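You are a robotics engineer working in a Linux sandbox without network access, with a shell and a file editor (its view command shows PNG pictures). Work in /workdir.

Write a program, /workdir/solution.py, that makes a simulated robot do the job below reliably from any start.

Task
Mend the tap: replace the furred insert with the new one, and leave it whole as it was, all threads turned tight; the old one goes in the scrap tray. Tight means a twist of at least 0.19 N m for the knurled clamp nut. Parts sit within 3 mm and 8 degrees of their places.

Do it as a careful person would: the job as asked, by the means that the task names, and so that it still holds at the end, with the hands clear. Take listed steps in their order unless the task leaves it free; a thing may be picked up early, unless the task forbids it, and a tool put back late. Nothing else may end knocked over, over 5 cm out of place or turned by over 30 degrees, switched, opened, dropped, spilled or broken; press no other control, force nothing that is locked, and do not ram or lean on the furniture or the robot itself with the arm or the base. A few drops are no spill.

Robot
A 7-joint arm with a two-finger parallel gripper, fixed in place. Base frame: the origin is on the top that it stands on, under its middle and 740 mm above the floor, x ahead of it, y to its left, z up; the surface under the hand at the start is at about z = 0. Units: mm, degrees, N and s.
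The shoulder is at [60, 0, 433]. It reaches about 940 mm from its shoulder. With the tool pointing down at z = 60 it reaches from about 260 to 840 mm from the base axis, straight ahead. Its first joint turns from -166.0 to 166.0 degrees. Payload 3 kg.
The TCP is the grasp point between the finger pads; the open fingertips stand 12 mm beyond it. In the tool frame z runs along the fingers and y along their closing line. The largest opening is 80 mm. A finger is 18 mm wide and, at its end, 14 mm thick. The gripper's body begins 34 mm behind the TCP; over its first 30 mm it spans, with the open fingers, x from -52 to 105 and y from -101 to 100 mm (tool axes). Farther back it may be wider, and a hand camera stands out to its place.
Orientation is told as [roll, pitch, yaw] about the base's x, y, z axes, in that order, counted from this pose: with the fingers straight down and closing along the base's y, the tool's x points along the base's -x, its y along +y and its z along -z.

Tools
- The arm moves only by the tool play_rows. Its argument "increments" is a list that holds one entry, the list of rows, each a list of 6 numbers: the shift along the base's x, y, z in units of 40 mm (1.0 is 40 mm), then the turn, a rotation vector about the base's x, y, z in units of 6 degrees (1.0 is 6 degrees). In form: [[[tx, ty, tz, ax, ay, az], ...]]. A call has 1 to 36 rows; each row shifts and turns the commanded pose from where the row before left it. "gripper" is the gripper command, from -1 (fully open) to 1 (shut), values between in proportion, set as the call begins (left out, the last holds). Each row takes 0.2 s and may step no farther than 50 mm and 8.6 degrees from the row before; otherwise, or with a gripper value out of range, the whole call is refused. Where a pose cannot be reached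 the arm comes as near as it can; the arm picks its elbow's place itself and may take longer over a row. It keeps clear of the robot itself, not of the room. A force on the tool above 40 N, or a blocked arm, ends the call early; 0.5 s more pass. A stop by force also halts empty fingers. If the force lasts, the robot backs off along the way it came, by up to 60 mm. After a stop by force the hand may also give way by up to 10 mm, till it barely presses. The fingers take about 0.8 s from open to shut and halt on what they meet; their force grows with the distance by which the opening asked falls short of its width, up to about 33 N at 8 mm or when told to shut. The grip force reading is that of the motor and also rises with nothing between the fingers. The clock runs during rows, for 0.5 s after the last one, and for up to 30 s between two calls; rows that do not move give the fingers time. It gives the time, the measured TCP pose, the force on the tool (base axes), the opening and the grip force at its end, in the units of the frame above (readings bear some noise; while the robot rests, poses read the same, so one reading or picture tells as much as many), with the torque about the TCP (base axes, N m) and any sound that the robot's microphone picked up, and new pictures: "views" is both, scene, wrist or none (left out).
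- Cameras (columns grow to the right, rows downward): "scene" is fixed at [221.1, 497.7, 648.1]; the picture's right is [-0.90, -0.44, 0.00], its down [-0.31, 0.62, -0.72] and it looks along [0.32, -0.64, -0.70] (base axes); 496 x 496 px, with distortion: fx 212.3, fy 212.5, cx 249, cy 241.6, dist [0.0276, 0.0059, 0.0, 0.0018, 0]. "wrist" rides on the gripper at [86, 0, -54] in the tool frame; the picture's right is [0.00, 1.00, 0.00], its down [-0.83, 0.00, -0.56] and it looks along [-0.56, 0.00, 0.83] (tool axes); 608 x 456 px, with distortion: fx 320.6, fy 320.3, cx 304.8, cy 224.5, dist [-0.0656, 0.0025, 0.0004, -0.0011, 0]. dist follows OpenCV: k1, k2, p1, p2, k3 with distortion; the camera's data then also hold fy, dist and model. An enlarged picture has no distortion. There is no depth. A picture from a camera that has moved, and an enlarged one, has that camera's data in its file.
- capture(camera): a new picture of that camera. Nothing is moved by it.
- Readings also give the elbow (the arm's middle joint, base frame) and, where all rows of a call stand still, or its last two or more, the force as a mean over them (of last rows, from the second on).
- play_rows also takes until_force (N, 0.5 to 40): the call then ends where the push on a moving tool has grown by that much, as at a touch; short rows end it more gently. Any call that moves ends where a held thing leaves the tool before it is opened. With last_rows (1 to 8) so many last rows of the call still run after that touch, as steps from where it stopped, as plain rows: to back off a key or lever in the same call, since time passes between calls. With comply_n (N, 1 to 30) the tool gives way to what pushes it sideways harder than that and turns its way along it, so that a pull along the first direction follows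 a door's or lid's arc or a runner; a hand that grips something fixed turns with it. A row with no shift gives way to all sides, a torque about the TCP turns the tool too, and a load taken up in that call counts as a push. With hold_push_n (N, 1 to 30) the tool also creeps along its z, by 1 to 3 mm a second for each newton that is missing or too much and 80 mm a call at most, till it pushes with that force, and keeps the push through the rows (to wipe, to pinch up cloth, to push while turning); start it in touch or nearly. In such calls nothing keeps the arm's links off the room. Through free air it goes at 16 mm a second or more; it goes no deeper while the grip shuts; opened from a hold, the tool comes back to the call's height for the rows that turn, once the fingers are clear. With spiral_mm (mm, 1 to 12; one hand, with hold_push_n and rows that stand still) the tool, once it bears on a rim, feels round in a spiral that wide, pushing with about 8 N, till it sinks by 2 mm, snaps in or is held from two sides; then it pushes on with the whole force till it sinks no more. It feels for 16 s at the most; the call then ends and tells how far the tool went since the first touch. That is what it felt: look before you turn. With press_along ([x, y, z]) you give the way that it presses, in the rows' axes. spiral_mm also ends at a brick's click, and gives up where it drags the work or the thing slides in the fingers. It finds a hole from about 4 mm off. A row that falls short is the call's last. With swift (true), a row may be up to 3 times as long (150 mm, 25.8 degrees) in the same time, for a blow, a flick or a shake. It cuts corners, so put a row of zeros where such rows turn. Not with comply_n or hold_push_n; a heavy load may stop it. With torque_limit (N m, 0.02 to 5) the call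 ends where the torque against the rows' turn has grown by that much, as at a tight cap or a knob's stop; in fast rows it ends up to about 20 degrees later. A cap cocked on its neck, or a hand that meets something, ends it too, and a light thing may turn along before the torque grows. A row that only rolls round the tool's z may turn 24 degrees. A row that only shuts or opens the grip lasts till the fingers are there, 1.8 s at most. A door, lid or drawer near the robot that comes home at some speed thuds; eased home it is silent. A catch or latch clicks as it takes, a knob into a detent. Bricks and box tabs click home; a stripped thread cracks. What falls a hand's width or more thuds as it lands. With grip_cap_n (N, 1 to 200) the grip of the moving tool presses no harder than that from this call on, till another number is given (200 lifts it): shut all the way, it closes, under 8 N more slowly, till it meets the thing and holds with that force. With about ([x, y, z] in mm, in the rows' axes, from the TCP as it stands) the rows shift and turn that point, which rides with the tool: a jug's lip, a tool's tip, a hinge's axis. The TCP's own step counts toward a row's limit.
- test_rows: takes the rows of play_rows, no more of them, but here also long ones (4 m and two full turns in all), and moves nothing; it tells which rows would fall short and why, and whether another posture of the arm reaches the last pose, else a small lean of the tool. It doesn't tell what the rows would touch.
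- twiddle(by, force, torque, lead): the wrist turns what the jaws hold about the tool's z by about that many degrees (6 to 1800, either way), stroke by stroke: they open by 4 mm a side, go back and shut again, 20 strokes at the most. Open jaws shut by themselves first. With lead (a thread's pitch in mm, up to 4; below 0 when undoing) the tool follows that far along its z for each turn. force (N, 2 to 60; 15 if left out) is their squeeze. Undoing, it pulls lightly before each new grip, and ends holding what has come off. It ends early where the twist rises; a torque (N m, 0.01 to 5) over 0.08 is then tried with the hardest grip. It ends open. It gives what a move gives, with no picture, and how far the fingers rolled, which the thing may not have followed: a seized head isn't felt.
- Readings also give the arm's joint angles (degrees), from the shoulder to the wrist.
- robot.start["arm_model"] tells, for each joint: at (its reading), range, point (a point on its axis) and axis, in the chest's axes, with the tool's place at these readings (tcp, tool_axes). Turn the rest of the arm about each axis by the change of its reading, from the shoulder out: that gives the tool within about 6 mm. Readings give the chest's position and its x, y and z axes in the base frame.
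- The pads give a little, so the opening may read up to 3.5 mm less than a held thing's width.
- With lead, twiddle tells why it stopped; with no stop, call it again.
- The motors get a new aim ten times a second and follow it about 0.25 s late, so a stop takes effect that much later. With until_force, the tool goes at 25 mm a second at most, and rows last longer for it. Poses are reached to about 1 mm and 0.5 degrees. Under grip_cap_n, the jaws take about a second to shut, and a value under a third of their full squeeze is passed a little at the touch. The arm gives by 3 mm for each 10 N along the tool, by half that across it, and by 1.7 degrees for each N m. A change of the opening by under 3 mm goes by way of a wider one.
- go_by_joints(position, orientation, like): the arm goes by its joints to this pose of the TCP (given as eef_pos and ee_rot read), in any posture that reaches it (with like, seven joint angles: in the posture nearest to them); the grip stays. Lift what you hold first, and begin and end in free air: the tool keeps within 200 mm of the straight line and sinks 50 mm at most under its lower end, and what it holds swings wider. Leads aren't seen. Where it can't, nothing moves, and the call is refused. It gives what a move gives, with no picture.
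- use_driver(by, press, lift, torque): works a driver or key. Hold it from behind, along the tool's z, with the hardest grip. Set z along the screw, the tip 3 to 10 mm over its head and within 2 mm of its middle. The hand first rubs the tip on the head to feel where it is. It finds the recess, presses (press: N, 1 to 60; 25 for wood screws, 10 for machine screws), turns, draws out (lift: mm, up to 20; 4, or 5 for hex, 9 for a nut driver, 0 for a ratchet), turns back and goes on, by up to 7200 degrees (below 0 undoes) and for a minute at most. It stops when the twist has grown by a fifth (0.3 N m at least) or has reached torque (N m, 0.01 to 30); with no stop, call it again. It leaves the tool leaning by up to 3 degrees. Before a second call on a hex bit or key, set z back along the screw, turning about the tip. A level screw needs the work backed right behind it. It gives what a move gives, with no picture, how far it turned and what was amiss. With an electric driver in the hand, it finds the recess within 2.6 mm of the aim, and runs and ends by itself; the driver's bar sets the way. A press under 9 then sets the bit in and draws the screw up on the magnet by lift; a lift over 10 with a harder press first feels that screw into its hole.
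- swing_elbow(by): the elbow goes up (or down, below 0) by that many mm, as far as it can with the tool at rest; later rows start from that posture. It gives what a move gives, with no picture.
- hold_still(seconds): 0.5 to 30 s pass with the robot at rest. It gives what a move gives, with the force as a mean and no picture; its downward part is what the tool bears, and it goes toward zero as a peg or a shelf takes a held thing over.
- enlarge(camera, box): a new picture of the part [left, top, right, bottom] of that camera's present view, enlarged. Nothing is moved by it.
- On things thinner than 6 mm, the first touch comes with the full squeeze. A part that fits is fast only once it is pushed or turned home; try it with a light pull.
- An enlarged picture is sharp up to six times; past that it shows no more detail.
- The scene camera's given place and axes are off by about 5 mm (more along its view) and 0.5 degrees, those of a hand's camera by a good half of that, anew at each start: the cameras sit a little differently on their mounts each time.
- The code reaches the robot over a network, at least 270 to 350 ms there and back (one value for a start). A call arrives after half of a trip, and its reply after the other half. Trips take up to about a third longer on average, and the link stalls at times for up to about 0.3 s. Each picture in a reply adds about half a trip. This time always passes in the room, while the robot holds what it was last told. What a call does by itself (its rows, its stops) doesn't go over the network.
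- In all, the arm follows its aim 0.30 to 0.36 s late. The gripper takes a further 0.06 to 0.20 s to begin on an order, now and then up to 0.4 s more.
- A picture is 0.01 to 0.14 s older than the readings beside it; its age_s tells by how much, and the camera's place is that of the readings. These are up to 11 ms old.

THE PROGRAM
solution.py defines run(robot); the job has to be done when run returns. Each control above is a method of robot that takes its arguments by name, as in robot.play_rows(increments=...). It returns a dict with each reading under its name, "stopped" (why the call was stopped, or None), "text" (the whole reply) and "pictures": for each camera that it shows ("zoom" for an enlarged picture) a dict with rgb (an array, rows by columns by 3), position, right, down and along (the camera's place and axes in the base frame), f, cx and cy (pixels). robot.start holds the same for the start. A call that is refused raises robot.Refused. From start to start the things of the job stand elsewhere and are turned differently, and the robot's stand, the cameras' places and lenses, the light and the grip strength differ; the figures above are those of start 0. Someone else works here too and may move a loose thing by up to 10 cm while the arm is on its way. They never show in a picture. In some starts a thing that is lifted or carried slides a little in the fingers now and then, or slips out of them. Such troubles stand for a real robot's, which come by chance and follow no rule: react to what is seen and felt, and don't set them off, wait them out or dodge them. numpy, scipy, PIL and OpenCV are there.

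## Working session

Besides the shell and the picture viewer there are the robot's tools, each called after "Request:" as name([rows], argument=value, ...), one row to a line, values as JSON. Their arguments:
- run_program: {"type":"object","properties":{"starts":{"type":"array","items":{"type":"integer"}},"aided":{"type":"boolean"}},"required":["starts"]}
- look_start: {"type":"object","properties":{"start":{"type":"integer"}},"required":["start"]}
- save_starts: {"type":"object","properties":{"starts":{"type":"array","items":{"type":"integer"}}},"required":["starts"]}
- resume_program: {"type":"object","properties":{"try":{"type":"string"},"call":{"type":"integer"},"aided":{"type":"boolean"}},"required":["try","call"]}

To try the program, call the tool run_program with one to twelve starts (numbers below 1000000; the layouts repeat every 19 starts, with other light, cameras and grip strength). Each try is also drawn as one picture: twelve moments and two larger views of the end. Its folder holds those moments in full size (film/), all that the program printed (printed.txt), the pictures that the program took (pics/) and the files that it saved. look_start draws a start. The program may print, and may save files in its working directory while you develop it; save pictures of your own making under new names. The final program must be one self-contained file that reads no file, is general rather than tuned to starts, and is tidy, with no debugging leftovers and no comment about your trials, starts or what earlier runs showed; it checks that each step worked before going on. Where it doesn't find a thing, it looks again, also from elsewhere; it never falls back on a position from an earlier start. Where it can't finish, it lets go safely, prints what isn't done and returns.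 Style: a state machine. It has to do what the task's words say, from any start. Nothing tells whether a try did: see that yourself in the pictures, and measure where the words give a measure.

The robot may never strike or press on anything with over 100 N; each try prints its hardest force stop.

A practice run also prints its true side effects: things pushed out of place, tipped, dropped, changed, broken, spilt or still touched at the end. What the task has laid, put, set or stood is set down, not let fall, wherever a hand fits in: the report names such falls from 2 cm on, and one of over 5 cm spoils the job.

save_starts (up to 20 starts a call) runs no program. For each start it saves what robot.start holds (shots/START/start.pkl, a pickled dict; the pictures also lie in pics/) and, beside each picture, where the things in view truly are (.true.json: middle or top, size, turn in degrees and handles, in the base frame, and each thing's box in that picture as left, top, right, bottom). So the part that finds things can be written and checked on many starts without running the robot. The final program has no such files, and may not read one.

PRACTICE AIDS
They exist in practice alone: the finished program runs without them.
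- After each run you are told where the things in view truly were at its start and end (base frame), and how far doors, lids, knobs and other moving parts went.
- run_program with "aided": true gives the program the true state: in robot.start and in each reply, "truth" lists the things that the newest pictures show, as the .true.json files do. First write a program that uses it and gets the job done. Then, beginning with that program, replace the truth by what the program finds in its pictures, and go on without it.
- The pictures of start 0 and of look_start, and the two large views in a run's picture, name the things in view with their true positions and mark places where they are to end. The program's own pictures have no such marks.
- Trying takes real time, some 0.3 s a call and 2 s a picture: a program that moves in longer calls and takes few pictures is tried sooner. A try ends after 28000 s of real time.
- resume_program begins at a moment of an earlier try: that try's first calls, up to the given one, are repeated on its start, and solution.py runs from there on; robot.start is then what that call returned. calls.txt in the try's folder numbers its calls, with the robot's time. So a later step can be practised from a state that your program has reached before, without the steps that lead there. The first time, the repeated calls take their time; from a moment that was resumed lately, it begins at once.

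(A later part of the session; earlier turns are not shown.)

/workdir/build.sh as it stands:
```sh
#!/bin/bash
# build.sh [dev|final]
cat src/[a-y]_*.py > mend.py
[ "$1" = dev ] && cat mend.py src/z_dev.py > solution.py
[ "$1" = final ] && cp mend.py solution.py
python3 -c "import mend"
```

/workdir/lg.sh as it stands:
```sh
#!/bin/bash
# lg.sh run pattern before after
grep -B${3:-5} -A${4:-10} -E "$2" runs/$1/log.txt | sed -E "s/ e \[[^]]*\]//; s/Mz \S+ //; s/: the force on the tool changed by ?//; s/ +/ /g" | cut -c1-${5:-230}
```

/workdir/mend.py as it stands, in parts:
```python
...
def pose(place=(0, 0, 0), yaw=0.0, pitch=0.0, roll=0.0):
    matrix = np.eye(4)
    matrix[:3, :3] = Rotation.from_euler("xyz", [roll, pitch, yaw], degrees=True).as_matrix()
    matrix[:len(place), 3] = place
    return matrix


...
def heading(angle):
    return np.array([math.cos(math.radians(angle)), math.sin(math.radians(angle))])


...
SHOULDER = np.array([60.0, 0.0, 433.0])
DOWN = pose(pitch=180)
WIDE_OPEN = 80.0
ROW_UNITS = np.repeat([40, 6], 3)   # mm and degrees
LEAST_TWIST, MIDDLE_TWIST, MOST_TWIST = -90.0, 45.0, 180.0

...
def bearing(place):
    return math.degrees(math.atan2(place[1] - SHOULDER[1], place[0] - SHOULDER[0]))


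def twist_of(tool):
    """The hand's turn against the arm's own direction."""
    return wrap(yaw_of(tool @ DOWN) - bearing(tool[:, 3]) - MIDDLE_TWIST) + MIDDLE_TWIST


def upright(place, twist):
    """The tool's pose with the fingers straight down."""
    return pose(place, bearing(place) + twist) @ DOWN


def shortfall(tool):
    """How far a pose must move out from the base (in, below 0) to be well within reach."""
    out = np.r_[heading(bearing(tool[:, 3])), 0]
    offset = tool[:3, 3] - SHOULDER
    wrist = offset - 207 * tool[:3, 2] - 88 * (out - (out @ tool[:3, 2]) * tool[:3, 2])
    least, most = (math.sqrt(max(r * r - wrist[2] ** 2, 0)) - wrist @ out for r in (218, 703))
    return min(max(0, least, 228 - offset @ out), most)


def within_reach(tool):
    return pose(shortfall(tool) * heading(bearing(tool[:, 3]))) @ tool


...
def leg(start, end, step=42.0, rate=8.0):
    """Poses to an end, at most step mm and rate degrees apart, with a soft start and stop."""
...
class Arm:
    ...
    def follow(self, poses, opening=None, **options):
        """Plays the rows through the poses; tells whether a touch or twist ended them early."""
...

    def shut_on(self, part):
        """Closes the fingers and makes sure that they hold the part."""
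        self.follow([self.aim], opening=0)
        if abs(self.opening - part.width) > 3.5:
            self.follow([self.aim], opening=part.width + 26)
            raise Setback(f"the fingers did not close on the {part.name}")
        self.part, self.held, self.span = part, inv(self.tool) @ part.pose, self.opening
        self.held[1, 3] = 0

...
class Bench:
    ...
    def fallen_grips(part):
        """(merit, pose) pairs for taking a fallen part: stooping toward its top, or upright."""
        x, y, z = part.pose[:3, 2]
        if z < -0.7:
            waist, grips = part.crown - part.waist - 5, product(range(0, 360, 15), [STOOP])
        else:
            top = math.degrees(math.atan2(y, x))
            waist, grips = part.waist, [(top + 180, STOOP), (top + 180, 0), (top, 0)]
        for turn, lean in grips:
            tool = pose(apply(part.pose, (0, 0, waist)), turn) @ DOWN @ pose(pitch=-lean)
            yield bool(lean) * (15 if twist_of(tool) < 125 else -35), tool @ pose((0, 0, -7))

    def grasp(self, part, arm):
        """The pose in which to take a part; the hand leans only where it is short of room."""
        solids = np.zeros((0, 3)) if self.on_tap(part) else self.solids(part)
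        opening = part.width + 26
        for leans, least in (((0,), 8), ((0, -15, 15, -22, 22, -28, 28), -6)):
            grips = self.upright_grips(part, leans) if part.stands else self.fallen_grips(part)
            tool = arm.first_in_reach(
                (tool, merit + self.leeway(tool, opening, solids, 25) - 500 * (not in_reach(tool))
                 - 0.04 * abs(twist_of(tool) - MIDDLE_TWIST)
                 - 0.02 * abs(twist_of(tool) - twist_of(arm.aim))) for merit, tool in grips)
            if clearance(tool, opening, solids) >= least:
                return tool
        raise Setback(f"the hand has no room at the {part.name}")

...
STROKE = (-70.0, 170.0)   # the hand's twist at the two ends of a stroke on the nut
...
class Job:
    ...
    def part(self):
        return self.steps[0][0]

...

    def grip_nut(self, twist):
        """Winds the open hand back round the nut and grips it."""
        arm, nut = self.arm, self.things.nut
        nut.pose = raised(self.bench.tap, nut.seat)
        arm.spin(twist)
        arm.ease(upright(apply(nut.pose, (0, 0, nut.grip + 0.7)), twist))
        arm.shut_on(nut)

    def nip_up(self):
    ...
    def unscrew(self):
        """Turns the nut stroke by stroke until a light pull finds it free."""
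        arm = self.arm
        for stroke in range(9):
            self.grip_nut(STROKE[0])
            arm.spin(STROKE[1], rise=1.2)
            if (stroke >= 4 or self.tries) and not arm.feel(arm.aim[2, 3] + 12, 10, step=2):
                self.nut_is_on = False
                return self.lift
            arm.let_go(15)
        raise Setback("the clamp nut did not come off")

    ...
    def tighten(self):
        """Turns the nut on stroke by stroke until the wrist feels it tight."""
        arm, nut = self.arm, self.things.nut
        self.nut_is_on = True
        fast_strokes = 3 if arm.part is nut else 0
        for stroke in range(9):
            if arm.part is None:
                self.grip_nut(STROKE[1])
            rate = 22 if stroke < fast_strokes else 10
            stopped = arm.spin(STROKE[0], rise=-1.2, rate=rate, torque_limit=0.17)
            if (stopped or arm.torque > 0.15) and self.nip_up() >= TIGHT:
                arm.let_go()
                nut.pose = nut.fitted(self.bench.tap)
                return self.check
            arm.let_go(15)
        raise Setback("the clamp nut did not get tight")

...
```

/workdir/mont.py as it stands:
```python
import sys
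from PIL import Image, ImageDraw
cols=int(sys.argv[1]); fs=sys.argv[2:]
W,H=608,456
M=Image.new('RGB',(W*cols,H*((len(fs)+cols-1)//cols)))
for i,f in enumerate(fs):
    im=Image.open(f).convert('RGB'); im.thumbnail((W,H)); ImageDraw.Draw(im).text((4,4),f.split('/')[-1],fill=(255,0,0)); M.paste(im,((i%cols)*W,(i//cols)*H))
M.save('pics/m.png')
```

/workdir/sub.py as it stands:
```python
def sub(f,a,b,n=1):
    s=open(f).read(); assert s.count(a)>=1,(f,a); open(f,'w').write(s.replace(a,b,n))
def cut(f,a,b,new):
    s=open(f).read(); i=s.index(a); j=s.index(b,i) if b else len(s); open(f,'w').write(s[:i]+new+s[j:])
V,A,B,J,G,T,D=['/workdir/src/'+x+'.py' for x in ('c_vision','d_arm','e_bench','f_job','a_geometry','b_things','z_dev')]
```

```bash
cd /workdir; for s in 2 13; do awk '/== tighten/{f=1} f{print} /== check/{if(f)exit}' runs/034_start$s/log.txt | sed -E "s/ e \[[^]]*\]//; s/ +/ /g" | cut -c1-250 | tail -22; echo; done
```

```text
219 n13 {'torque_': 0.17} t 463.8 p [570.0, -77.9, 150.7] r [0.1, -0.2, -78.6] F [0.0, -0.2, 0.9] Mz -0.02 w 47.7 f 45.6 j 24 30 -29 132 33 26 47 
220 n1 {'gripper': -0.57} t 465.2 p [570.0, -77.9, 150.7] r [0.1, -0.2, -78.6] F [0.0, 0.7, -0.7] Mz 0.01 w 62.4 f 0.0 j 24 30 -29 132 33 26 47 
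221 n13 t 468.8 p [570.1, -77.0, 149.9] r [0.1, -0.1, 161.8] F [-0.1, 1.3, 0.9] Mz 0.03 w 62.4 f 0.0 j -28 27 17 132 -20 23 -156 
222 n3 t 470.3 p [570.1, -77.1, 150.7] r [0.0, -0.1, 161.4] F [0.2, -0.4, 0.1] Mz 0.01 w 62.4 f 0.0 j -28 27 17 132 -20 23 -156 
223 n1 {'gripper': 1.0} t 472.5 p [569.8, -78.3, 150.8] r [0.1, -0.1, 161.4] F [0.6, 0.3, -0.2] Mz -0.01 w 47.4 f 44.7 j -28 27 17 132 -20 23 -156 
224 n26 {'torque_': 0.17} t 479.5 p [569.9, -78.2, 149.9] r [0.1, -0.1, -78.3] F [1.0, 0.2, -4.7] Mz -0.05 w 47.4 f 44.3 j 23 29 -28 132 32 26 47 
225 n1 {'gripper': -0.56} t 481.8 p [570.0, -78.2, 151.9] r [0.1, -0.1, -78.3] F [-0.1, -0.3, -0.2] Mz -0.03 w 62.1 f 0.1 j 23 29 -28 132 32 26 47 
226 n13 t 485.3 p [570.0, -77.9, 151.2] r [-0.1, -0.2, 161.8] F [0.2, -0.4, 0.5] Mz -0.02 w 62.1 f 0.1 j -28 26 16 132 -18 23 -158 
227 n3 t 487.0 p [570.2, -78.8, 152.7] r [0.0, -0.2, 161.4] F [-0.2, 0.4, -0.3] Mz -0.02 w 62.1 f 0.0 j -27 26 16 132 -18 24 -157 
228 n3 t 488.5 p [570.2, -77.4, 151.6] r [0.0, -0.2, 161.4] F [0.2, -0.6, -0.1] Mz 0.0 w 62.1 f 0.1 j -27 26 16 132 -18 23 -157 
229 n1 {'gripper': 1.0} t 490.7 p [570.0, -77.8, 151.6] r [0.0, 0.0, 161.4] F [0.1, -2.5, 0.7] Mz 0.04 w 47.7 f 45.5 j -27 26 16 133 -18 23 -157 
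230 n27 {'torque_': 0.17} t 497.1 p [570.1, -78.1, 150.7] r [0.0, 0.0, -78.7] F [0.9, -3.0, 0.1] Mz 0.04 w 47.7 f 45.2 j 23 29 -28 132 32 26 48 
231 n1 {'gripper': -0.57} t 498.5 p [570.2, -77.1, 151.5] r [0.0, 0.0, -78.8] F [0.3, 0.2, 0.4] Mz -0.01 w 62.9 f 0.1 j 23 29 -28 132 32 26 48 
232 n13 t 502.0 p [569.2, -77.0, 151.0] r [0.1, 0.2, 161.9] F [0.0, 0.3, -0.2] Mz -0.02 w 62.9 f 0.0 j -27 26 16 133 -19 23 -157 
233 n3 t 503.6 p [570.1, -77.1, 151.7] r [0.1, 0.2, 161.5] F [-0.7, -0.4, 0.5] Mz -0.01 w 62.9 f 0.1 j -27 26 16 133 -19 23 -157 
234 n1 {'gripper': 1.0} t 505.8 p [569.9, -78.0, 151.8] r [0.1, 0.2, 161.4] F [-0.1, -1.7, -0.1] Mz -0.02 w 47.6 f 45.1 j -27 26 16 133 -19 23 -157 
235 n27 {'torque_': 0.17} t 509.5 p [570.3, -77.0, 152.2] r [0.4, 0.0, 73.5] F [0.5, 0.4, 0.2] Mz 0.06 w 47.5 f 44.7 j -10 25 1 133 -1 22 -82 STOP stopped in row 13: the force on the tool passed it ['stops so far: 1, the hardest at 40 N']
236 n3 t 511.1 p [570.3, -76.9, 152.1] r [0.0, -0.1, 71.9] F [1.1, 0.5, -0.8] Mz 0.56 w 47.5 f 44.6 j -9 25 1 133 -0 22 -80 ['stops so far: 1, the hardest at 40 N']
237 n3 t 512.6 p [570.5, -76.6, 152.1] r [0.0, -0.1, 69.6] F [0.4, 0.0, 0.4] Mz 0.5 w 47.5 f 44.2 j -9 25 0 133 0 22 -78 ['stops so far: 1, the hardest at 40 N']
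238 n3 t 514.2 p [570.6, -76.5, 152.1] r [0.0, -0.2, 66.6] F [-0.1, -0.1, 0.7] Mz 0.44 w 47.1 f 43.8 j -8 25 -0 133 1 22 -76 ['stops so far: 1, the hardest at 40 N']
239 n1 {'gripper': -0.78} t 515.8 p [570.6, -76.5, 152.0] r [0.0, -0.1, 66.0] F [-0.2, -0.3, -0.7] Mz 0.03 w 71.3 f 0.1 j -8 25 -0 133 1 22 -75 ['stops so far: 1, the hardest at 40 N']
== check clamp nut tries 0

204 n13 {'torque_': 0.17} t 467.0 p [177.8, 620.1, 150.2] r [0.0, 0.2, 9.3] F [-4.3, -0.4, 0.3] Mz 0.04 w 47.3 f 40.9 j 118 49 -42 105 46 44 42 
205 n1 {'gripper': -0.56} t 468.4 p [179.0, 620.3, 150.0] r [0.1, 0.2, 9.2] F [0.1, 0.5, 0.3] Mz -0.01 w 62.5 f 0.1 j 118 49 -42 105 46 44 42 
206 n13 t 472.1 p [177.9, 619.5, 150.4] r [-0.2, -0.1, -110.5] F [0.2, 0.3, 0.5] Mz 0.02 w 62.5 f 0.1 j 78 38 1 108 -1 34 -170 
207 n3 t 473.7 p [178.5, 619.6, 151.1] r [-0.2, -0.2, -110.7] F [-0.7, 0.1, 0.4] Mz 0.02 w 62.5 f 0.1 j 78 38 1 108 -1 34 -170 
208 n1 {'gripper': 1.0} t 476.1 p [177.7, 619.9, 151.3] r [-0.1, -0.1, -110.6] F [-0.5, 0.1, -0.1] Mz 0.02 w 46.7 f 40.5 j 78 38 1 108 -1 34 -170 
209 n13 {'torque_': 0.17} t 480.1 p [178.0, 620.1, 150.4] r [0.0, -0.1, 9.4] F [0.4, -0.9, 0.3] Mz 0.03 w 46.7 f 40.7 j 118 49 -42 105 46 44 42 
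210 n1 {'gripper': -0.54} t 481.6 p [178.0, 620.2, 150.4] r [0.0, -0.1, 9.3] F [-0.2, -0.1, 0.4] Mz 0.01 w 61.9 f 0.0 j 118 49 -42 105 46 44 42 
211 n13 t 485.2 p [177.6, 619.8, 150.8] r [0.3, 0.1, -110.3] F [0.3, 0.1, 0.7] Mz 0.04 w 61.9 f 0.0 j 78 38 1 108 -2 34 -169 
212 n3 t 486.9 p [177.8, 619.7, 151.4] r [0.2, 0.0, -110.6] F [0.1, 0.5, 0.0] Mz -0.04 w 61.9 f 0.1 j 78 38 1 108 -2 34 -169 
213 n1 {'gripper': 1.0} t 489.2 p [177.6, 619.8, 151.4] r [0.2, 0.0, -110.6] F [0.3, -0.2, 0.5] Mz 0.0 w 47.4 f 41.4 j 78 38 1 108 -2 34 -169 
214 n27 {'torque_': 0.17} t 495.7 p [178.2, 620.2, 150.5] r [0.2, 0.1, 9.1] F [1.9, 4.3, -0.2] Mz 0.01 w 47.4 f 40.9 j 118 49 -42 105 47 44 42 
215 n1 {'gripper': -0.56} t 497.6 p [178.2, 620.2, 150.5] r [0.2, 0.1, 8.9] F [0.6, 0.5, -0.1] Mz 0.0 w 62.5 f 0.2 j 118 50 -42 105 47 44 42 
216 n13 t 501.4 p [177.8, 619.6, 152.0] r [0.1, -0.2, -110.5] F [-0.7, 0.3, 0.1] Mz 0.03 w 62.5 f 0.1 j 79 38 0 108 -1 34 -170 
217 n3 t 503.0 p [177.5, 619.8, 152.8] r [0.1, -0.1, -110.6] F [0.0, -0.3, 0.0] Mz -0.01 w 62.5 f 0.0 j 79 38 0 108 -1 34 -170 
218 n3 t 504.6 p [178.6, 619.7, 151.9] r [-0.2, 0.3, -110.6] F [0.1, 0.3, -0.3] Mz -0.05 w 62.5 f 0.0 j 78 38 1 108 -0 34 -170 
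219 n1 {'gripper': 1.0} t 506.9 p [177.6, 619.9, 151.8] r [-0.2, 0.4, -110.6] F [-0.5, 3.5, 0.5] Mz -0.03 w 46.7 f 40.7 j 78 38 1 108 -0 33 -170 
220 n27 {'torque_': 0.17} t 512.0 p [177.6, 620.2, 151.4] r [0.2, -0.1, 104.1] F [0.1, 0.1, 0.4] Mz 0.07 w 47.5 f 40.6 j 105 42 -27 106 30 38 -44 STOP stopped in row 19: the force on the tool passed it ['stops so far: 1, the hardest at 40 N']
221 n3 t 513.7 p [177.6, 620.3, 151.4] r [-0.2, -0.1, 102.3] F [1.3, 0.4, 0.1] Mz 0.48 w 47.6 f 41.2 j 105 42 -27 107 30 38 -42 ['stops so far: 1, the hardest at 40 N']
222 n3 t 515.4 p [177.5, 620.4, 151.4] r [-0.2, -0.1, 99.8] F [0.8, -0.6, 0.2] Mz 0.32 w 47.1 f 41.3 j 106 43 -27 106 30 38 -39 ['stops so far: 1, the hardest at 40 N']
223 n3 t 517.0 p [177.7, 620.5, 151.4] r [-0.2, 0.0, 97.2] F [-0.1, 0.7, 1.2] Mz 0.22 w 46.8 f 40.8 j 106 43 -28 106 30 38 -37 ['stops so far: 1, the hardest at 40 N']
224 n1 {'gripper': -0.77} t 518.7 p [177.7, 620.5, 151.3] r [-0.2, 0.0, 96.7] F [0.2, 0.2, -0.4] Mz -0.01 w 71.0 f 0.1 j 106 43 -28 106 31 38 -37 ['stops so far: 1, the hardest at 40 N']
== check clamp nut tries 0
```

```bash
cd /workdir; for d in runs/033_start* runs/034_start*; do echo $d $(awk '/== tighten/{f=1} f{print} /== check/{if(f)exit}' $d/log.txt | grep torque_ | sed -E "s/.* p \[([^]]*)\].* F \[([^]]*)\] Mz (\S+) w \S+ f (\S+) j (\S+ ){6}(\S+)(.{0,30}).*/[F \2 M \3 j7 \6 \7]/" | tail -2) ; done | cut -c1-260
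```

```text
runs/033_start69 [F 0.0, 3.4, -0.5 M 0.05 j7 70 ] [F -1.2, -0.2, -0.1 M -0.24 j7 -42 STOP stopped in row 15: the t]
runs/033_start70 [F -0.4, -4.2, 0.4 M 0.03 j7 49 ] [F 1.6, -1.9, -0.1 M 0.4 j7 49 ]
runs/033_start71 [F 2.0, -4.1, 0.3 M 0.01 j7 34 ] [F 0.6, 0.0, 0.4 M -0.23 j7 -78 STOP stopped in row 15: the t]
runs/033_start72 [F 4.0, -0.1, 0.7 M 0.07 j7 56 ] [F 0.6, 1.6, -0.1 M -0.23 j7 -56 STOP stopped in row 14: the t]
runs/033_start73 [F 3.6, 0.4, 0.6 M 0.05 j7 45 ] [F 0.2, -0.6, 0.6 M -0.2 j7 -70 STOP stopped in row 15: the t]
runs/033_start74 [F -0.7, 0.5, 0.6 M -0.07 j7 -154 STOP stopped in row 3: the to] [F -1.4, 1.8, 0.3 M -0.31 j7 -41 STOP stopped in row 17: the t]
runs/033_start75 [F 3.0, 1.6, -0.8 M 0.03 j7 54 ] [F 0.6, 0.7, -0.4 M -0.35 j7 6 STOP stopped in row 23: the t]
runs/033_start76 [F 0.6, 0.2, -0.4 M -0.06 j7 29 ] [F 0.4, -0.1, 1.0 M -0.36 j7 -106 STOP stopped in row 12: the t]
runs/033_start77 [F 0.3, 0.0, 0.3 M 0.01 j7 50 ] [F 0.7, 0.1, 0.4 M -0.26 j7 -8 STOP stopped in row 22: the t]
runs/033_start78 [F -1.0, 0.7, 0.2 M 0.03 j7 51 ] [F -2.0, -0.4, 3.0 M -0.34 j7 44 STOP stopped in row 26: the t]
runs/033_start79 [F -2.2, 0.0, -1.3 M 0.07 j7 28 ] [F 0.8, -0.9, 1.4 M -0.16 j7 -113 STOP stopped in row 12: the t]
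runs/033_start87
runs/034_start0 [F -4.4, 1.1, 0.5 M 0.03 j7 36 ] [F 0.3, 0.5, 0.3 M -0.31 j7 -108 STOP stopped in row 11: the t]
runs/034_start12 [F 3.6, 2.6, -0.4 M 0.05 j7 69 ] [F 0.4, 0.9, -1.1 M -0.22 j7 -86 STOP stopped in row 9: the to]
runs/034_start13 [F 1.9, 4.3, -0.2 M 0.01 j7 42 ] [F 0.1, 0.1, 0.4 M 0.07 j7 -44 STOP stopped in row 19: the f]
runs/034_start16 [F 1.7, 3.0, -0.1 M 0.04 j7 60 ] [F -2.8, 0.9, 0.2 M -0.32 j7 -58 STOP stopped in row 13: the t]
runs/034_start2 [F 0.9, -3.0, 0.1 M 0.04 j7 48 ] [F 0.5, 0.4, 0.2 M 0.06 j7 -82 STOP stopped in row 13: the f]
runs/034_start3 [F 2.3, 1.3, 2.0 M 0.04 j7 35 ] [F -1.1, 1.2, 0.5 M -0.33 j7 -1 STOP stopped in row 25: the t]
```

```bash
cd /workdir; for d in runs/033_start* runs/034_start* runs/03[01]_start*; do echo $d $(awk '/== tighten/{f=1} f{print} /== check/{if(f)exit}' $d/log.txt | tail -9 | grep -E " n3 " | tail -3| sed -E "s/.* Mz (\S+) w \S+ f (\S+) j .*/[M \1 f \2]/" ) $(grep -c "passed it" $d/log.txt); done | cut -c1-160; ./lg.sh 034_start16 "out of reach" 8 3 240 | head -60
```

```text
runs/033_start69 [M 0.31 f 36.8] [M 0.32 f 36.8] [M 0.33 f 36.9] 0
runs/033_start70 [M 0.44 f 27.8] [M 0.33 f 28.4] [M 0.37 f 28.3] 0
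runs/033_start71 [M 0.3 f 37.9] [M 0.3 f 38.0] [M 0.36 f 37.7] 0
runs/033_start72 [M 0.24 f 37.7] [M 0.28 f 37.5] [M 0.35 f 38.0] 0
runs/033_start73 [M 0.27 f 35.1] [M 0.28 f 35.5] [M 0.33 f 34.7] 0
runs/033_start74 [M 0.3 f 39.7] [M 0.36 f 39.6] [M 0.33 f 40.4] 0
runs/033_start75 [M 0.34 f 24.4] [M 0.32 f 25.0] [M 0.36 f 24.8] 0
runs/033_start76 [M 0.45 f 24.7] [M 0.53 f 25.3] [M 0.51 f 26.0] 0
runs/033_start77 [M 0.2 f 37.5] [M 0.31 f 37.2] [M 0.36 f 36.7] 0
runs/033_start78 [M 0.34 f 39.6] [M 0.33 f 39.0] [M 0.36 f 39.2] 0
runs/033_start79 [M 0.27 f 38.9] [M 0.33 f 38.5] [M 0.35 f 38.8] 0
runs/033_start87 0
runs/034_start0 [M 0.34 f 32.2] [M 0.36 f 32.2] [M 0.33 f 32.2] 0
runs/034_start12 [M 0.3 f 27.2] [M 0.3 f 26.4] [M 0.33 f 26.3] 0
runs/034_start13 [M 0.48 f 41.2] [M 0.32 f 41.3] [M 0.22 f 40.8] 1
runs/034_start16 [M 0.3 f 41.5] [M 0.36 f 42.3] [M 0.69 f 42.0] 0
runs/034_start2 [M 0.56 f 44.6] [M 0.5 f 44.2] [M 0.44 f 43.8] 1
runs/034_start3 [M 0.34 f 28.0] [M 0.33 f 28.0] [M 0.35 f 27.9] 0
runs/030_start34 [M 0.32 f 31.0] [M 0.31 f 31.1] [M 0.31 f 30.6] 0
runs/030_start35 [M 0.34 f 26.6] [M 0.34 f 26.0] [M 0.33 f 26.4] 0
runs/030_start50 0
runs/030_start51 [M 0.28 f 28.7] [M 0.37 f 28.9] [M 0.35 f 29.1] 0
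runs/030_start52 [M 0.27 f 31.6] [M 0.31 f 32.1] [M 0.33 f 31.8] 0
runs/030_start56 [M 0.23 f 42.8] [M 0.32 f 43.2] [M 0.33 f 43.6] 0
runs/030_start58 [M 0.21 f 34.4] [M 0.24 f 34.0] [M 0.26 f 33.7] 0
runs/030_start59 [M 0.33 f 33.1] [M 0.34 f 33.1] [M 0.32 f 33.1] 0
runs/030_start61 [M 0.32 f 34.2] [M 0.34 f 34.6] [M 0.32 f 34.3] 0
runs/030_start63 [M 0.34 f 35.3] [M 0.36 f 35.1] [M 0.48 f 35.8] 0
runs/030_start64 [M 0.3 f 40.7] [M 0.3 f 40.9] [M 0.35 f 40.1] 0
runs/030_start68 [M 0.26 f 31.8] [M 0.29 f 31.3] [M 0.33 f 31.8] 14
runs/031_start56
 locate furred insert guess (41.0 -310.1 4.0 y104.9 t0.0) -> (40.3 -309.8 4.0 y105.0 t0.0) [0.88, 0.24, 0.89] TRUE [41.0, -310.0, 18.0] y105.0 t0
== look new insert tries 0
 grasp pose (87.2 -455.0 24.5 y68.6 t22.0) twist 155 room 6
156 n18 {'gripper': -1.0} t 339.9 p [87.8, -456.5, 89.7] r [0.0, 22.1, 68.6] F [-0.4, 0.4, 0.3] w 79.4 f 0.0 j -51 41 -33 148 -19 -24 -124 
157 pic 028_look_newz
 locate new insert guess (87.2 -455.0 0.0 y23.6 t0.0) -> (87.2 -454.5 0.0 y21.9 t0.0) [0.84, 0.2, 0.83] TRUE [87.0, -455.0, 14.0] y22.0 t0
== grasp new insert tries 0
 grasp pose (87.2 -454.5 24.5 y81.9 t28.0) twist 168 room 9
160 n5 {'gripper': -0.49} t 344.0 p [86.7, -456.0, 91.1] r [-0.2, 26.2, 79.1] F [-0.1, 0.0, 0.1] w 59.7 f 0.1 j -63 40 -20 150 -4 -32 -151 ['out of reach, approached as far as the arm can: row 3 (row 3: joint 6 at its end (1 is at the shoul
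!! OutOfReach a pose was out of reach
== back_off new insert tries 1
161 n11 {'until_f': 15} t 347.3 p [87.4, -455.9, 140.0] r [-0.2, 26.2, 79.1] F [-0.4, 0.2, -0.6] w 59.7 f 0.1 j -60 30 -24 154 -4 -27 -153 
== look new insert tries 1
163 test would fall short: row 6 (row 6: joint 6 at its end (1 is at the shoulder); short by 100.0 mm and 0.0 degrees; another posture of the arm reaches the last pose)
164 test would fall short: row 6 (row 6: joint 6 at its end (1 is at the shoulder); short by 5.0 mm and 0.0 degrees; another posture of the arm reaches the last pose)
 grasp pose (87.2 -454.5 24.5 y66.9 t22.0) twist 153 room 6
166 n6 {'gripper': -1.0} t 351.6 p [86.8, -454.1, 88.0] r [-0.1, 22.4, 66.6] F [0.0, -0.4, 0.4] w 79.7 f 0.1 j -60 38 -19 149 6 -23 -146 
167 pic 029_look_newz
 locate new insert guess (87.2 -454.5 0.0 y21.9 t0.0) -> (87.6 -454.6 0.0 y21.9 t0.0) [0.85, 0.19, 0.85] TRUE [87.0, -455.0, 14.0] y22.0 t0
== grasp new insert tries 1
 grasp pose (87.6 -454.6 24.5 y81.9 t28.0) twist 168 room 9
170 n6 {'gripper': -0.49} t 356.0 p [88.3, -455.7, 85.6] r [0.2, 26.5, 78.5] F [-0.3, -0.1, -0.1] w 59.7 f 0.1 j -62 41 -20 149 -2 -33 -152 ['out of reach, approached as far as the arm can: row 5 (row 5: joint 6 at its end (1 is at the shou
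!! OutOfReach a pose was out of reach
== back_off new insert tries 2
171 n11 {'until_f': 15} t 359.3 p [88.1, -455.3, 136.0] r [0.2, 26.5, 78.6] F [0.4, -0.3, -0.1] w 59.7 f 0.0 j -59 31 -24 154 -2 -27 -153 
== look new insert tries 2awk: fatal: cannot open file `runs/031_start56/log.txt' for reading: No such file or directory
grep: runs/031_start56/log.txt: No such file or directory
```

```bash
cd /workdir; python3 - <<'E'
from sub import *
cut(A,"def shortfall(tool):","def within_reach(tool):",'''def wrist_of(tool):
    """How far the wrist is out from the shoulder, and how far over it."""
    out, along = np.r_[heading(bearing(tool[:, 3])), 0], tool[:3, 2]
    wrist = tool[:3, 3] - SHOULDER - 207 * along - 88 * (out - (out @ along) * along)
    return wrist @ out, wrist[2]


def shortfall(tool):
    """How far a pose must move out from the base (in, below 0) to be well within reach."""
    out, up = wrist_of(tool)
    least, most = (math.sqrt(max(r * r - up * up, 0)) - out for r in (218, 703))
    return min(max(0, least, 228 - norm(tool[:2, 3] - SHOULDER[:2])), most)


def strain(tool):
    """Roughly how far the sixth joint must bend back beyond an easy angle."""
    out, up = wrist_of(tool)
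    span = math.hypot(out, up)
    slope = math.acos(min((FOREARM ** 2 + span ** 2 - UPPER_ARM ** 2) / (2 * FOREARM * span), 1))
    lean = math.asin(tool[:2, 2] @ heading(bearing(tool[:, 3])))
    return max(0, math.degrees(slope + lean - math.atan2(up, out)) - 102)


''')
sub(A,"DOWN = pose(pitch=180)\n","UPPER_ARM, FOREARM = 327.0, 393.0\nDOWN = pose(pitch=180)\n")
sub(A,"WIDE_OPEN = 80.0\n","WIDE_OPEN = 80.0\nHARD, GENTLE = 200, 28   # caps on the grip's force\n")
sub(A,'''    def shut_on(self, part):
        """Closes the fingers and makes sure that they hold the part."""
        self.follow([self.aim], opening=0)
''','''    def shut_on(self, part, squeeze=HARD):
        """Closes the fingers and makes sure that they hold the part."""
        self.follow([self.aim], opening=0, grip_cap_n=squeeze)
''')
sub(B,'''                 - 0.04 * abs(twist_of(tool) - MIDDLE_TWIST)
''','''                 - 3 * strain(tool) - 0.04 * abs(twist_of(tool) - MIDDLE_TWIST)
''')
sub(B,"yield bool(lean) * (15 if twist_of(tool) < 125 else -35), tool @ pose((0, 0, -7))","yield 0.6 * lean, tool @ pose((0, 0, -7))")
sub(J,"def grip_nut(self, twist):","def grip_nut(self, twist, squeeze):")
sub(J,"        arm.shut_on(nut)\n","        arm.shut_on(nut, squeeze)\n")
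sub(J,"self.grip_nut(STROKE[0])","self.grip_nut(STROKE[0], HARD)")
sub(J,"self.grip_nut(STROKE[1])","self.grip_nut(STROKE[1], GENTLE)")
sub(J,"rate = 22 if stroke < fast_strokes else 10","rate = 22 if stroke < fast_strokes else 7.2")
E
./build.sh dev; python3 - <<'E'
import mend as M, numpy as np
for r,z,lean in [(516,150,0),(455,66,27),(455,24,22),(455,24,-22),(278,24,0),(228,28,0),(700,24,27),(560,24,27)]:
    t=M.pose((60+r,0,z),pitch=-lean)@M.DOWN
    print(r,z,lean,t[:3,2].round(2),M.strain(t),M.shortfall(t))
print(len(M.leg(M.upright((500,0,150),170),M.upright((500,0,149),-70),5,7.2)))
E
cat hook.py >> solution.py; echo "_PLAN = {('shroud','park'):'lie', ('clamp nut','park'):'lie', ('cartridge','park'):'lie', ('new insert','fit'):'lie'}" >> solution.py
```

```text
516 150 0 [ 0.  0. -1.] 0 0
455 66 27 [ 0.45  0.   -0.89] 12.862714539886028 0
455 24 22 [ 0.37  0.   -0.93] 8.710851209220493 0
455 24 -22 [-0.37  0.   -0.93] 0 0
278 24 0 [ 0.  0. -1.] 0 0
228 28 0 [ 0.  0. -1.] 8.830821282388655 0
700 24 27 [ 0.45  0.   -0.89] 0 0
560 24 27 [ 0.45  0.   -0.89] 1.360356729170391 0
35
```

Request:
run_program(starts=[0,2,3,12,13,16], aided=true)

```text
start 0: the program ran to its end; ended at 556 s after 310 calls; force stops 0; side effects: none; picture: runs/035_start0/film.png
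truly, at the start (base frame, mm): new insert middle [592.0, 452.0, 14.0], turned -59.0 degrees; tap shroud middle [426.0, 253.0, 121.0], turned 45.0 degrees; heat stop ring middle [425.0, 253.0, 160.0], turned 45.0 degrees; tap lever middle [452.0, 279.0, 176.0], turned 45.0 degrees; scrap tray top [695.0, 272.0, 4.0], turned -80.0 degrees; leaflet middle [484.0, 585.0, 133.0], turned 37.0 degrees
truly, at the end (base frame, mm): new insert middle [592.0, 452.0, 14.0], turned -59.0 degrees; tap cartridge middle [425.0, 253.0, 146.0], turned 45.0 degrees; tap shroud middle [349.0, 311.0, 28.0], turned -46.0 degrees; heat stop ring middle [341.0, 154.0, 4.0], turned 29.0 degrees; tap lever middle [512.0, 99.0, 11.0], turned -15.0 degrees; knurled clamp nut middle [426.0, 253.0, 117.0], turned 45.0 degrees; scrap tray top [695.0, 272.0, 4.0], turned -80.0 degrees; leaflet middle [484.0, 585.0, 133.0], turned 37.0 degrees
DROP lie shroud
Setback: practice
Setback: the hand has no room at the shroud
Setback: the hand has no room at the shroud
Setback: the hand has no room at the shroud
Setback: the hand has no room at the shroud
Setback: the hand has no room at the shroud
Setback: the hand has no room at the shroud
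Setback: the hand has no room at the shroud
Setback: the hand has no room at the shroud
Setback: the hand has no room at the shroud
Setback: the hand has no room at the shroud
Setback: the hand has no room at the shroud
Not done: take off the shroud; take off the clamp nut; take off the cartridge; scrap the furred insert; fit the new insert; fit the cartridge; fit the clamp nut; fit the shroud; fit the heat stop ring; fit the lever
end 556.2 calls 310 left 10

start 2: the program ran to its end; ended at 1231 s after 542 calls; force stops 0; side effects: none; picture: runs/035_start2/film.png
truly, at the start (base frame, mm): new insert middle [335.0, 77.0, 14.0], turned -111.0 degrees; tap shroud middle [570.0, -78.0, 121.0], turned 180.0 degrees; heat stop ring middle [570.0, -78.0, 160.0], turned -180.0 degrees; tap lever middle [533.0, -78.0, 176.0], turned 180.0 degrees; scrap tray top [260.0, -108.0, 4.0], turned 180.0 degrees
truly, at the end (base frame, mm): new insert middle [349.0, 168.0, 17.0], turned 91.0 degrees; tap cartridge middle [649.0, 167.0, 36.0], turned 165.0 degrees; pressure ring middle [649.0, 168.0, 28.0], turned 166.0 degrees; tap shroud middle [724.0, -118.0, 33.0], turned -163.0 degrees; heat stop ring middle [545.0, 77.0, 4.0], turned 144.0 degrees; tap lever middle [680.0, -4.0, 11.0], turned -87.0 degrees; knurled clamp nut middle [515.0, 167.0, 28.0], turned 129.0 degrees; furred insert middle [260.0, -115.0, 18.0], turned 60.0 degrees; scrap tray top [260.0, -108.0, 4.0], turned 180.0 degrees; scrap tray middle [260.0, -108.0, 13.0], turned 180.0 degrees
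DROP lie shroud
Setback: practice
DROP lie clamp nut
Setback: practice
DROP lie cartridge
Setback: practice
DROP lie new insert
Setback: practice
Setback: there is no free place for the new insert
Setback: there is no free place for the new insert
Setback: there is no free place for the new insert
Setback: there is no free place for the new insert
Setback: there is no free place for the new insert
Not done: fit the new insert; fit the cartridge; fit the pressure ring; fit the clamp nut; fit the shroud; fit the heat stop ring; fit the lever
end 1230.5 calls 542 left 7

start 3: the program ran to its end; ended at 612 s after 348 calls; force stops 0; side effects: none; picture: runs/035_start3/film.png
truly, at the start (base frame, mm): new insert middle [653.0, 414.0, 14.0], turned 62.0 degrees; tap shroud middle [355.0, 324.0, 121.0], turned 45.0 degrees; tap lever middle [381.0, 350.0, 176.0], turned 45.0 degrees; scrap tray top [553.0, 564.0, 4.0], turned 45.0 degrees
truly, at the end (base frame, mm): new insert middle [653.0, 414.0, 14.0], turned 62.0 degrees; tap cartridge middle [354.0, 324.0, 146.0], turned 45.0 degrees; tap shroud middle [354.0, 325.0, 121.0], turned 45.0 degrees; heat stop ring middle [354.0, 323.0, 160.0], turned 45.0 degrees; tap lever middle [425.0, 306.0, 18.0], turned 70.0 degrees; scrap tray top [553.0, 564.0, 4.0], turned 45.0 degrees; leaflet middle [357.0, 695.0, 133.0], turned 63.0 degrees
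Setback: the lever slipped from the fingers
Setback: the lever was not found
Setback: the lever was not found
Setback: a pose was out of reach
Not done: take off the lever; take off the heat stop ring; take off the shroud; take off the clamp nut; take off the cartridge; scrap the furred insert; fit the new insert; fit the cartridge; fit the clamp nut; fit the shroud; fit the heat stop ring; fit the lever
end 611.5 calls 348 left 12

start 12: the program ran to its end; ended at 1204 s after 562 calls; force stops 0; side effects: ut tap cartridge on the floor; picture: runs/035_start12/film.png
truly, at the start (base frame, mm): new insert middle [353.0, -294.0, 14.0], turned 79.0 degrees; tap shroud middle [419.0, -458.0, 121.0], turned 135.0 degrees; heat stop ring middle [419.0, -458.0, 160.0], turned 135.0 degrees; tap lever middle [393.0, -432.0, 176.0], turned 135.0 degrees; scrap tray top [178.0, -260.0, 4.0], turned 135.0 degrees; leaflet middle [-40.0, -384.0, 133.0], turned 149.0 degrees; scrap tray middle [178.0, -260.0, 13.0], turned 135.0 degrees
truly, at the end (base frame, mm): new insert middle [353.0, -294.0, 14.0], turned 79.0 degrees; pressure ring middle [507.0, -240.0, 4.0], turned -108.0 degrees; tap shroud middle [573.0, -452.0, 33.0], turned -87.0 degrees; heat stop ring middle [513.0, -332.0, 4.0], turned 99.0 degrees; tap lever middle [406.0, -635.0, 11.0], turned -119.0 degrees; knurled clamp nut middle [604.0, -304.0, 28.0], turned 20.0 degrees; furred insert middle [419.0, -458.0, 102.0], turned 135.0 degrees; scrap tray top [178.0, -260.0, 4.0], turned 135.0 degrees
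DROP lie shroud
Setback: practice
DROP lie clamp nut
Setback: practice
DROP lie cartridge
Setback: practice
Setback: the cartridge was not found
Setback: a pose was out of reach
Setback: the cartridge was not found
Not done: take off the cartridge; scrap the furred insert; fit the new insert; fit the cartridge; fit the pressure ring; fit the clamp nut; fit the shroud; fit the heat stop ring; fit the lever
end 1203.5 calls 562 left 9

start 13: the program ran to its end; ended at 1191 s after 513 calls; force stops 0; side effects: none; picture: runs/035_start13/film.png
truly, at the start (base frame, mm): new insert middle [103.0, 402.0, 14.0], turned 95.0 degrees; tap shroud middle [178.0, 620.0, 121.0], turned -90.0 degrees; tap lever middle [178.0, 583.0, 176.0], turned -90.0 degrees; scrap tray top [208.0, 310.0, 4.0], turned -90.0 degrees; leaflet middle [433.0, 353.0, 133.0], turned -92.0 degrees; scrap tray middle [208.0, 310.0, 13.0], turned -90.0 degrees
truly, at the end (base frame, mm): new insert middle [103.0, 402.0, 14.0], turned 95.0 degrees; tap cartridge middle [-58.0, 382.0, 14.0], turned 89.0 degrees; pressure ring middle [-196.0, 598.0, 4.0], turned 119.0 degrees; knurled clamp nut middle [-27.0, 565.0, 28.0], turned 17.0 degrees; scrap tray top [208.0, 310.0, 4.0], turned -90.0 degrees; scrap tray middle [208.0, 310.0, 13.0], turned -90.0 degrees
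DROP lie shroud
Setback: practice
DROP lie clamp nut
Setback: practice
DROP lie cartridge
Setback: practice
Setback: the hand has no room at the cartridge
Setback: the hand has no room at the cartridge
Setback: the hand has no room at the cartridge
Setback: there is no free place for the cartridge
Setback: there is no free place for the cartridge
Setback: there is no free place for the cartridge
Setback: there is no free place for the cartridge
Setback: there is no free place for the cartridge
Setback: there is no free place for the cartridge
Setback: there is no free place for the cartridge
Not done: take off the cartridge; scrap the furred insert; fit the new insert; fit the cartridge; fit the pressure ring; fit the clamp nut; fit the shroud; fit the heat stop ring; fit the lever
end 1190.6 calls 513 left 9

start 16: the program ran to its end; ended at 799 s after 410 calls; force stops 0; side effects: none; picture: runs/035_start16/film.png
truly, at the start (base frame, mm): new insert middle [87.0, -455.0, 14.0], turned 22.0 degrees; tap shroud middle [72.0, -620.0, 121.0], turned 90.0 degrees; tap lever middle [72.0, -583.0, 176.0], turned 90.0 degrees; scrap tray top [42.0, -310.0, 4.0], turned 90.0 degrees; leaflet middle [-185.0, -433.0, 133.0], turned 95.0 degrees
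truly, at the end (base frame, mm): new insert middle [87.0, -455.0, 14.0], turned 22.0 degrees; tap cartridge middle [73.0, -620.0, 146.0], turned 91.0 degrees; heat stop ring middle [227.0, -495.0, 4.0], turned 64.0 degrees; tap lever middle [201.0, -656.0, 11.0], turned -135.0 degrees; knurled clamp nut middle [72.0, -620.0, 117.0], turned 90.0 degrees; scrap tray top [42.0, -310.0, 4.0], turned 90.0 degrees; leaflet middle [-185.0, -433.0, 133.0], turned 95.0 degrees
DROP lie shroud
Setback: practice
Setback: the shroud was not found
Setback: the shroud was not found
Setback: the shroud was not found
Not done: take off the shroud; take off the clamp nut; take off the cartridge; scrap the furred insert; fit the new insert; fit the cartridge; fit the clamp nut; fit the shroud; fit the heat stop ring; fit the lever
end 799.1 calls 410 left 10
```

```bash
cd /workdir; grep -E "^==|^!!|identify|locate|pic" runs/035_start3/log.txt | cut -c1-220 | awk '!/pic/ || c++<60' | head -90
```

```text
== survey lever tries 0
3    pic 000_survey_lever
5    pic 001_survey_lever
7    pic 002_survey_lever
9    pic 003_survey_lever
12    pic 004_survey_lever
14    pic 005_survey_lever
16    pic 006_survey_lever
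18    pic 007_survey_lever
21    pic 008_survey_lever
23    pic 009_survey_lever
25    pic 010_survey_lever
27    pic 011_survey_lever
== look lever tries 0
30    pic 012_look_leverz
    locate lever guess (355.0 323.3 164.5 y45.2 t3.0) -> (354.1 323.3 164.5 y45.3 t3.0) [0.9, 0.9] TRUE [381.0, 350.0, 176.0] y45.0 t3
== grasp lever tries 0
== lift lever tries 0
== park lever tries 0
!! Slipped the lever slipped from the fingers
== after_slip lever tries 1
== search lever tries 1
44    pic 013_search_lever
46    pic 014_search_lever
48    pic 015_search_lever
50    pic 016_search_lever
53    pic 017_search_leverz
55    pic 018_search_leverz
57    pic 019_search_leverz
59    pic 020_search_leverz
    identify lever guess (463.2 368.6 2.5 y0.0 t7.0) -> None [0.32, 0.28, 0.25, 0.23] TRUE [425.0, 306.0, 18.0] y70.0 t90
62    pic 021_search_leverz
64    pic 022_search_leverz
66    pic 023_search_leverz
68    pic 024_search_leverz
    identify lever guess (439.5 429.5 2.5 y0.0 t7.0) -> None [0.26, 0.26, 0.24, 0.18] TRUE [425.0, 306.0, 18.0] y70.0 t90
71    pic 025_search_lever
73    pic 026_search_lever
75    pic 027_search_lever
77    pic 028_search_lever
80    pic 029_search_leverz
82    pic 030_search_leverz
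84    pic 031_search_leverz
86    pic 032_search_leverz
    identify lever guess (411.6 268.7 2.5 y0.0 t7.0) -> None [0.44, 0.3] TRUE [425.0, 306.0, 18.0] y70.0 t90
89    pic 033_search_leverz
91    pic 034_search_leverz
93    pic 035_search_leverz
95    pic 036_search_leverz
    identify lever guess (410.2 443.3 2.5 y0.0 t7.0) -> None [0.24, 0.23, 0.22, 0.19] TRUE [425.0, 306.0, 18.0] y70.0 t90
98    pic 037_search_lever
100    pic 038_search_lever
102    pic 039_search_lever
104    pic 040_search_lever
107    pic 041_search_leverz
109    pic 042_search_leverz
111    pic 043_search_leverz
113    pic 044_search_leverz
    identify lever guess (259.1 513.5 2.5 y0.0 t7.0) -> None [0.17, 0.17, 0.14, 0.11] TRUE [425.0, 306.0, 18.0] y70.0 t90
116    pic 045_search_leverz
118    pic 046_search_leverz
120    pic 047_search_leverz
122    pic 048_search_leverz
    identify lever guess (336.2 373.7 2.5 y0.0 t7.0) -> None [0.24, 0.23, 0.23, 0.22] TRUE [425.0, 306.0, 18.0] y70.0 t90
125    pic 049_search_lever
127    pic 050_search_lever
129    pic 051_search_lever
131    pic 052_search_lever
134    pic 053_search_leverz
136    pic 054_search_leverz
138    pic 055_search_leverz
140    pic 056_search_leverz
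    identify lever guess (354.0 207.6 2.5 y0.0 t7.0) -> None [0.31, 0.22, 0.21, 0.16] TRUE [425.0, 306.0, 18.0] y70.0 t90
143    pic 057_search_leverz
145    pic 058_search_leverz
147    pic 059_search_leverz
    identify lever guess (263.2 298.6 2.5 y0.0 t7.0) -> None [0.27, 0.25, 0.24, 0.19] TRUE [425.0, 306.0, 18.0] y70.0 t90
!! Setback the lever was not found
== back_off lever tries 6
== look lever tries 6
    locate lever guess (432.3 193.6 71.8 y-2.7 t6.8) -> None [0.0, 0.0, 0.0] TRUE [425.0, 306.0, 18.0] y70.0 t90
== search lever tries 6
    identify lever guess (462.6 367.8 2.5 y0.0 t7.0) -> None [0.37, 0.3, 0.25, 0.25] TRUE [425.0, 306.0, 18.0] y70.0 t90
    identify lever guess (443.3 432.8 2.5 y0.0 t7.0) -> None [0.25, 0.24, 0.19, 0.17] TRUE [425.0, 306.0, 18.0] y70.0 t90
    identify lever guess (411.1 268.8 2.5 y0.0 t7.0) -> None [0.39, 0.34, 0.25, 0.22] TRUE [425.0, 306.0, 18.0] y70.0 t90
    identify lever guess (404.9 438.1 2.5 y0.0 t7.0) -> None [0.27, 0.25, 0.19, 0.15] TRUE [425.0, 306.0, 18.0] y70.0 t90
    identify lever guess (294.7 364.6 2.5 y0.0 t7.0) -> None [0.28, 0.22, 0.22, 0.17] TRUE [425.0, 306.0, 18.0] y70.0 t90
    identify lever guess (259.7 512.7 2.5 y0.0 t7.0) -> None [0.17, 0.16, 0.16, 0.1] TRUE [425.0, 306.0, 18.0] y70.0 t90
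    identify lever guess (353.9 208.4 2.5 y0.0 t7.0) -> None [0.22, 0.21, 0.21, 0.16] TRUE [425.0, 306.0, 18.0] y70.0 t90
    identify lever guess (432.4 338.3 2.5 y0.0 t7.0) -> None [0.39, 0.3, 0.29, 0.28] TRUE [425.0, 306.0, 18.0] y70.0 t90
```

View /workdir/runs/035_start3/film.png

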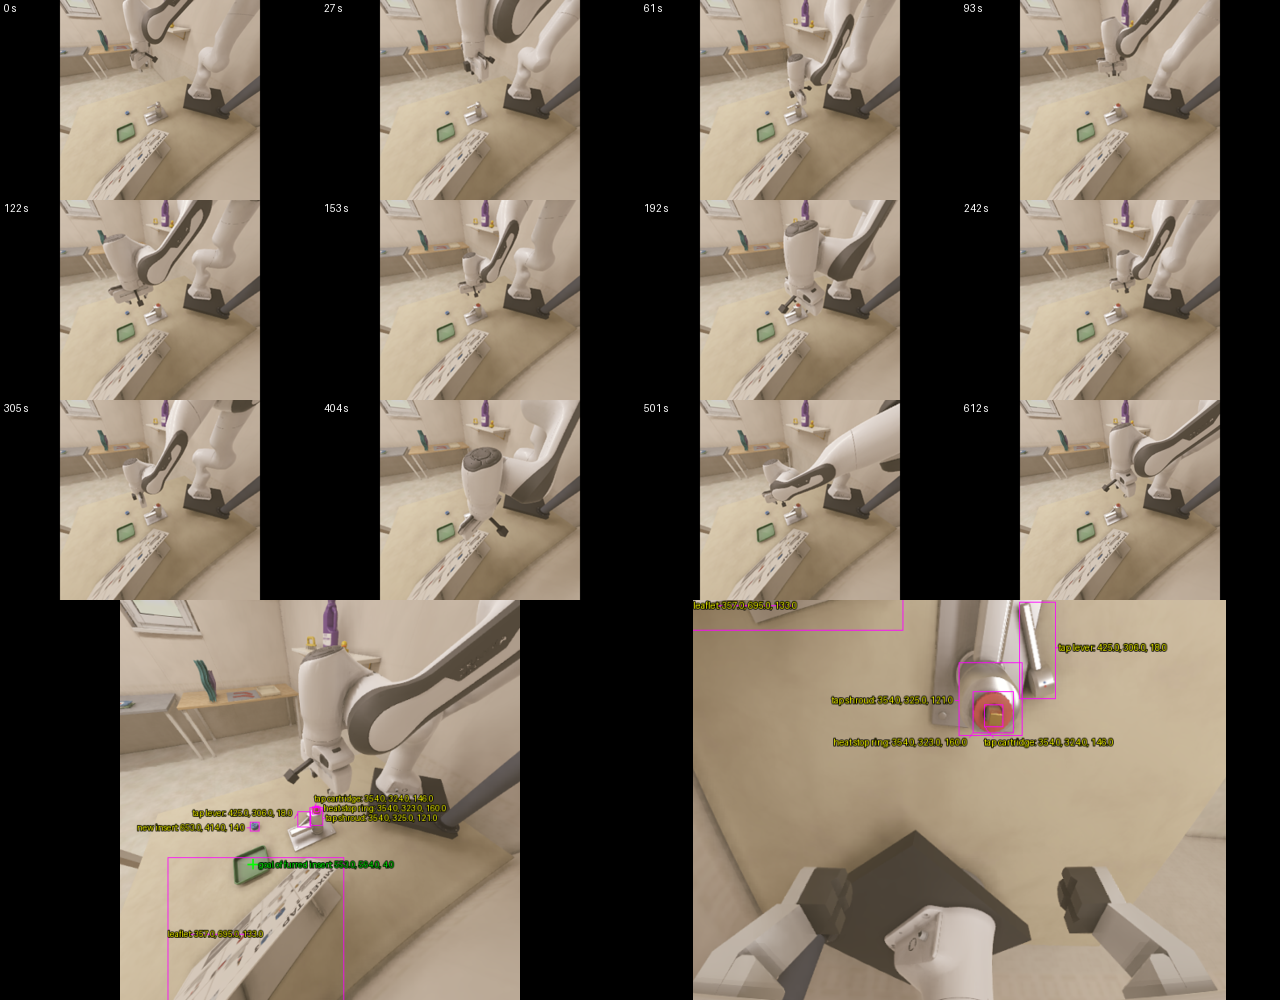

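```bash
cd /workdir; ./lg.sh 035_start3 "slipped from" 9 8 240; python3 mont.py 2 runs/035_start3/013_* runs/035_start3/029_*png runs/035_start3/030*png runs/035_start3/031*png 2>/dev/null || python3 mont.py 2 runs/035_start3/013_*png runs/035_start3/029_*png runs/035_start3/030*png runs/035_start3/031*png
```

```text
 grasp pose (354.1 323.3 179.0 y45.3 t0.0) twist -2 room -5
32 n4 {'gripper': -0.58} t 64.5 p [354.0, 324.2, 221.6] r [-0.2, -0.1, 45.4] F [0.7, 0.3, 0.9] w 63.2 f 0.1 j 14 6 33 149 -8 25 8 
33 n5 t 66.5 p [354.3, 323.8, 205.7] r [-0.2, -0.2, 45.4] F [0.0, -0.2, 0.2] w 63.2 f 0.0 j 10 10 35 149 -15 23 13 
34 n8 {'until_f': 10} t 69.1 p [355.2, 323.8, 178.9] r [-0.2, -0.2, 45.3] F [0.1, 0.3, 0.4] w 63.2 f 0.1 j 14 15 30 148 -22 20 19 
35 n1 {'grip_ca': 200, 'gripper': 1.0} t 71.3 p [355.0, 323.8, 178.8] r [-0.2, -0.1, 45.3] F [0.0, 0.1, 0.4] w 37.7 f 27.8 j 14 15 30 148 -22 20 19 
== lift lever tries 0
36 n7 {'until_f': 15} t 73.7 p [354.0, 323.3, 206.0] r [-0.2, -0.1, 45.3] F [1.1, 0.8, -2.1] w 37.7 f 27.7 j 11 10 35 149 -14 23 13 
== park lever tries 0
38 n17 t 80.2 p [434.2, 193.5, 86.0] r [-0.1, 3.7, -2.7] F [0.5, -0.9, -0.3] w 0.0 f 21.8 j 12 29 10 145 -20 10 44 STOP stopped in row 17: the held thing left the tool; t 
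!! Slipped the lever slipped from the fingers
== after_slip lever tries 1
39 n3 t 81.7 p [434.3, 193.5, 86.1] r [-0.1, 3.7, -2.7] F [-0.4, 0.0, 0.0] w 0.0 f 21.7 j 12 29 10 145 -20 10 44 
40 n1 {'gripper': -0.59} t 83.5 p [434.3, 193.5, 86.1] r [-0.1, 3.7, -2.7] F [0.5, -0.1, 0.4] w 64.1 f 0.1 j 12 29 10 145 -20 10 44 
41 n11 {'until_f': 15} t 86.8 p [434.4, 192.7, 136.2] r [-0.1, 3.7, -2.7] F [0.5, 0.1, -0.2] w 64.1 f 0.0 j 6 20 17 148 -15 17 40 
== search lever tries 1
42 n10 t 89.9 p [432.4, 192.7, 350.5] r [-0.1, 0.1, -2.7] F [0.1, 0.6, 0.9] w 64.1 f 0.0 j 2 -17 26 148 10 48 23 
43 n5 t 91.9 p [432.5, 192.8, 350.1] r [-0.1, 0.0, -62.6] F [0.3, -0.1, 0.8] w 64.1 f 0.0 j -6 -18 34 148 14 48 80 
44 pic 013_search_lever
```

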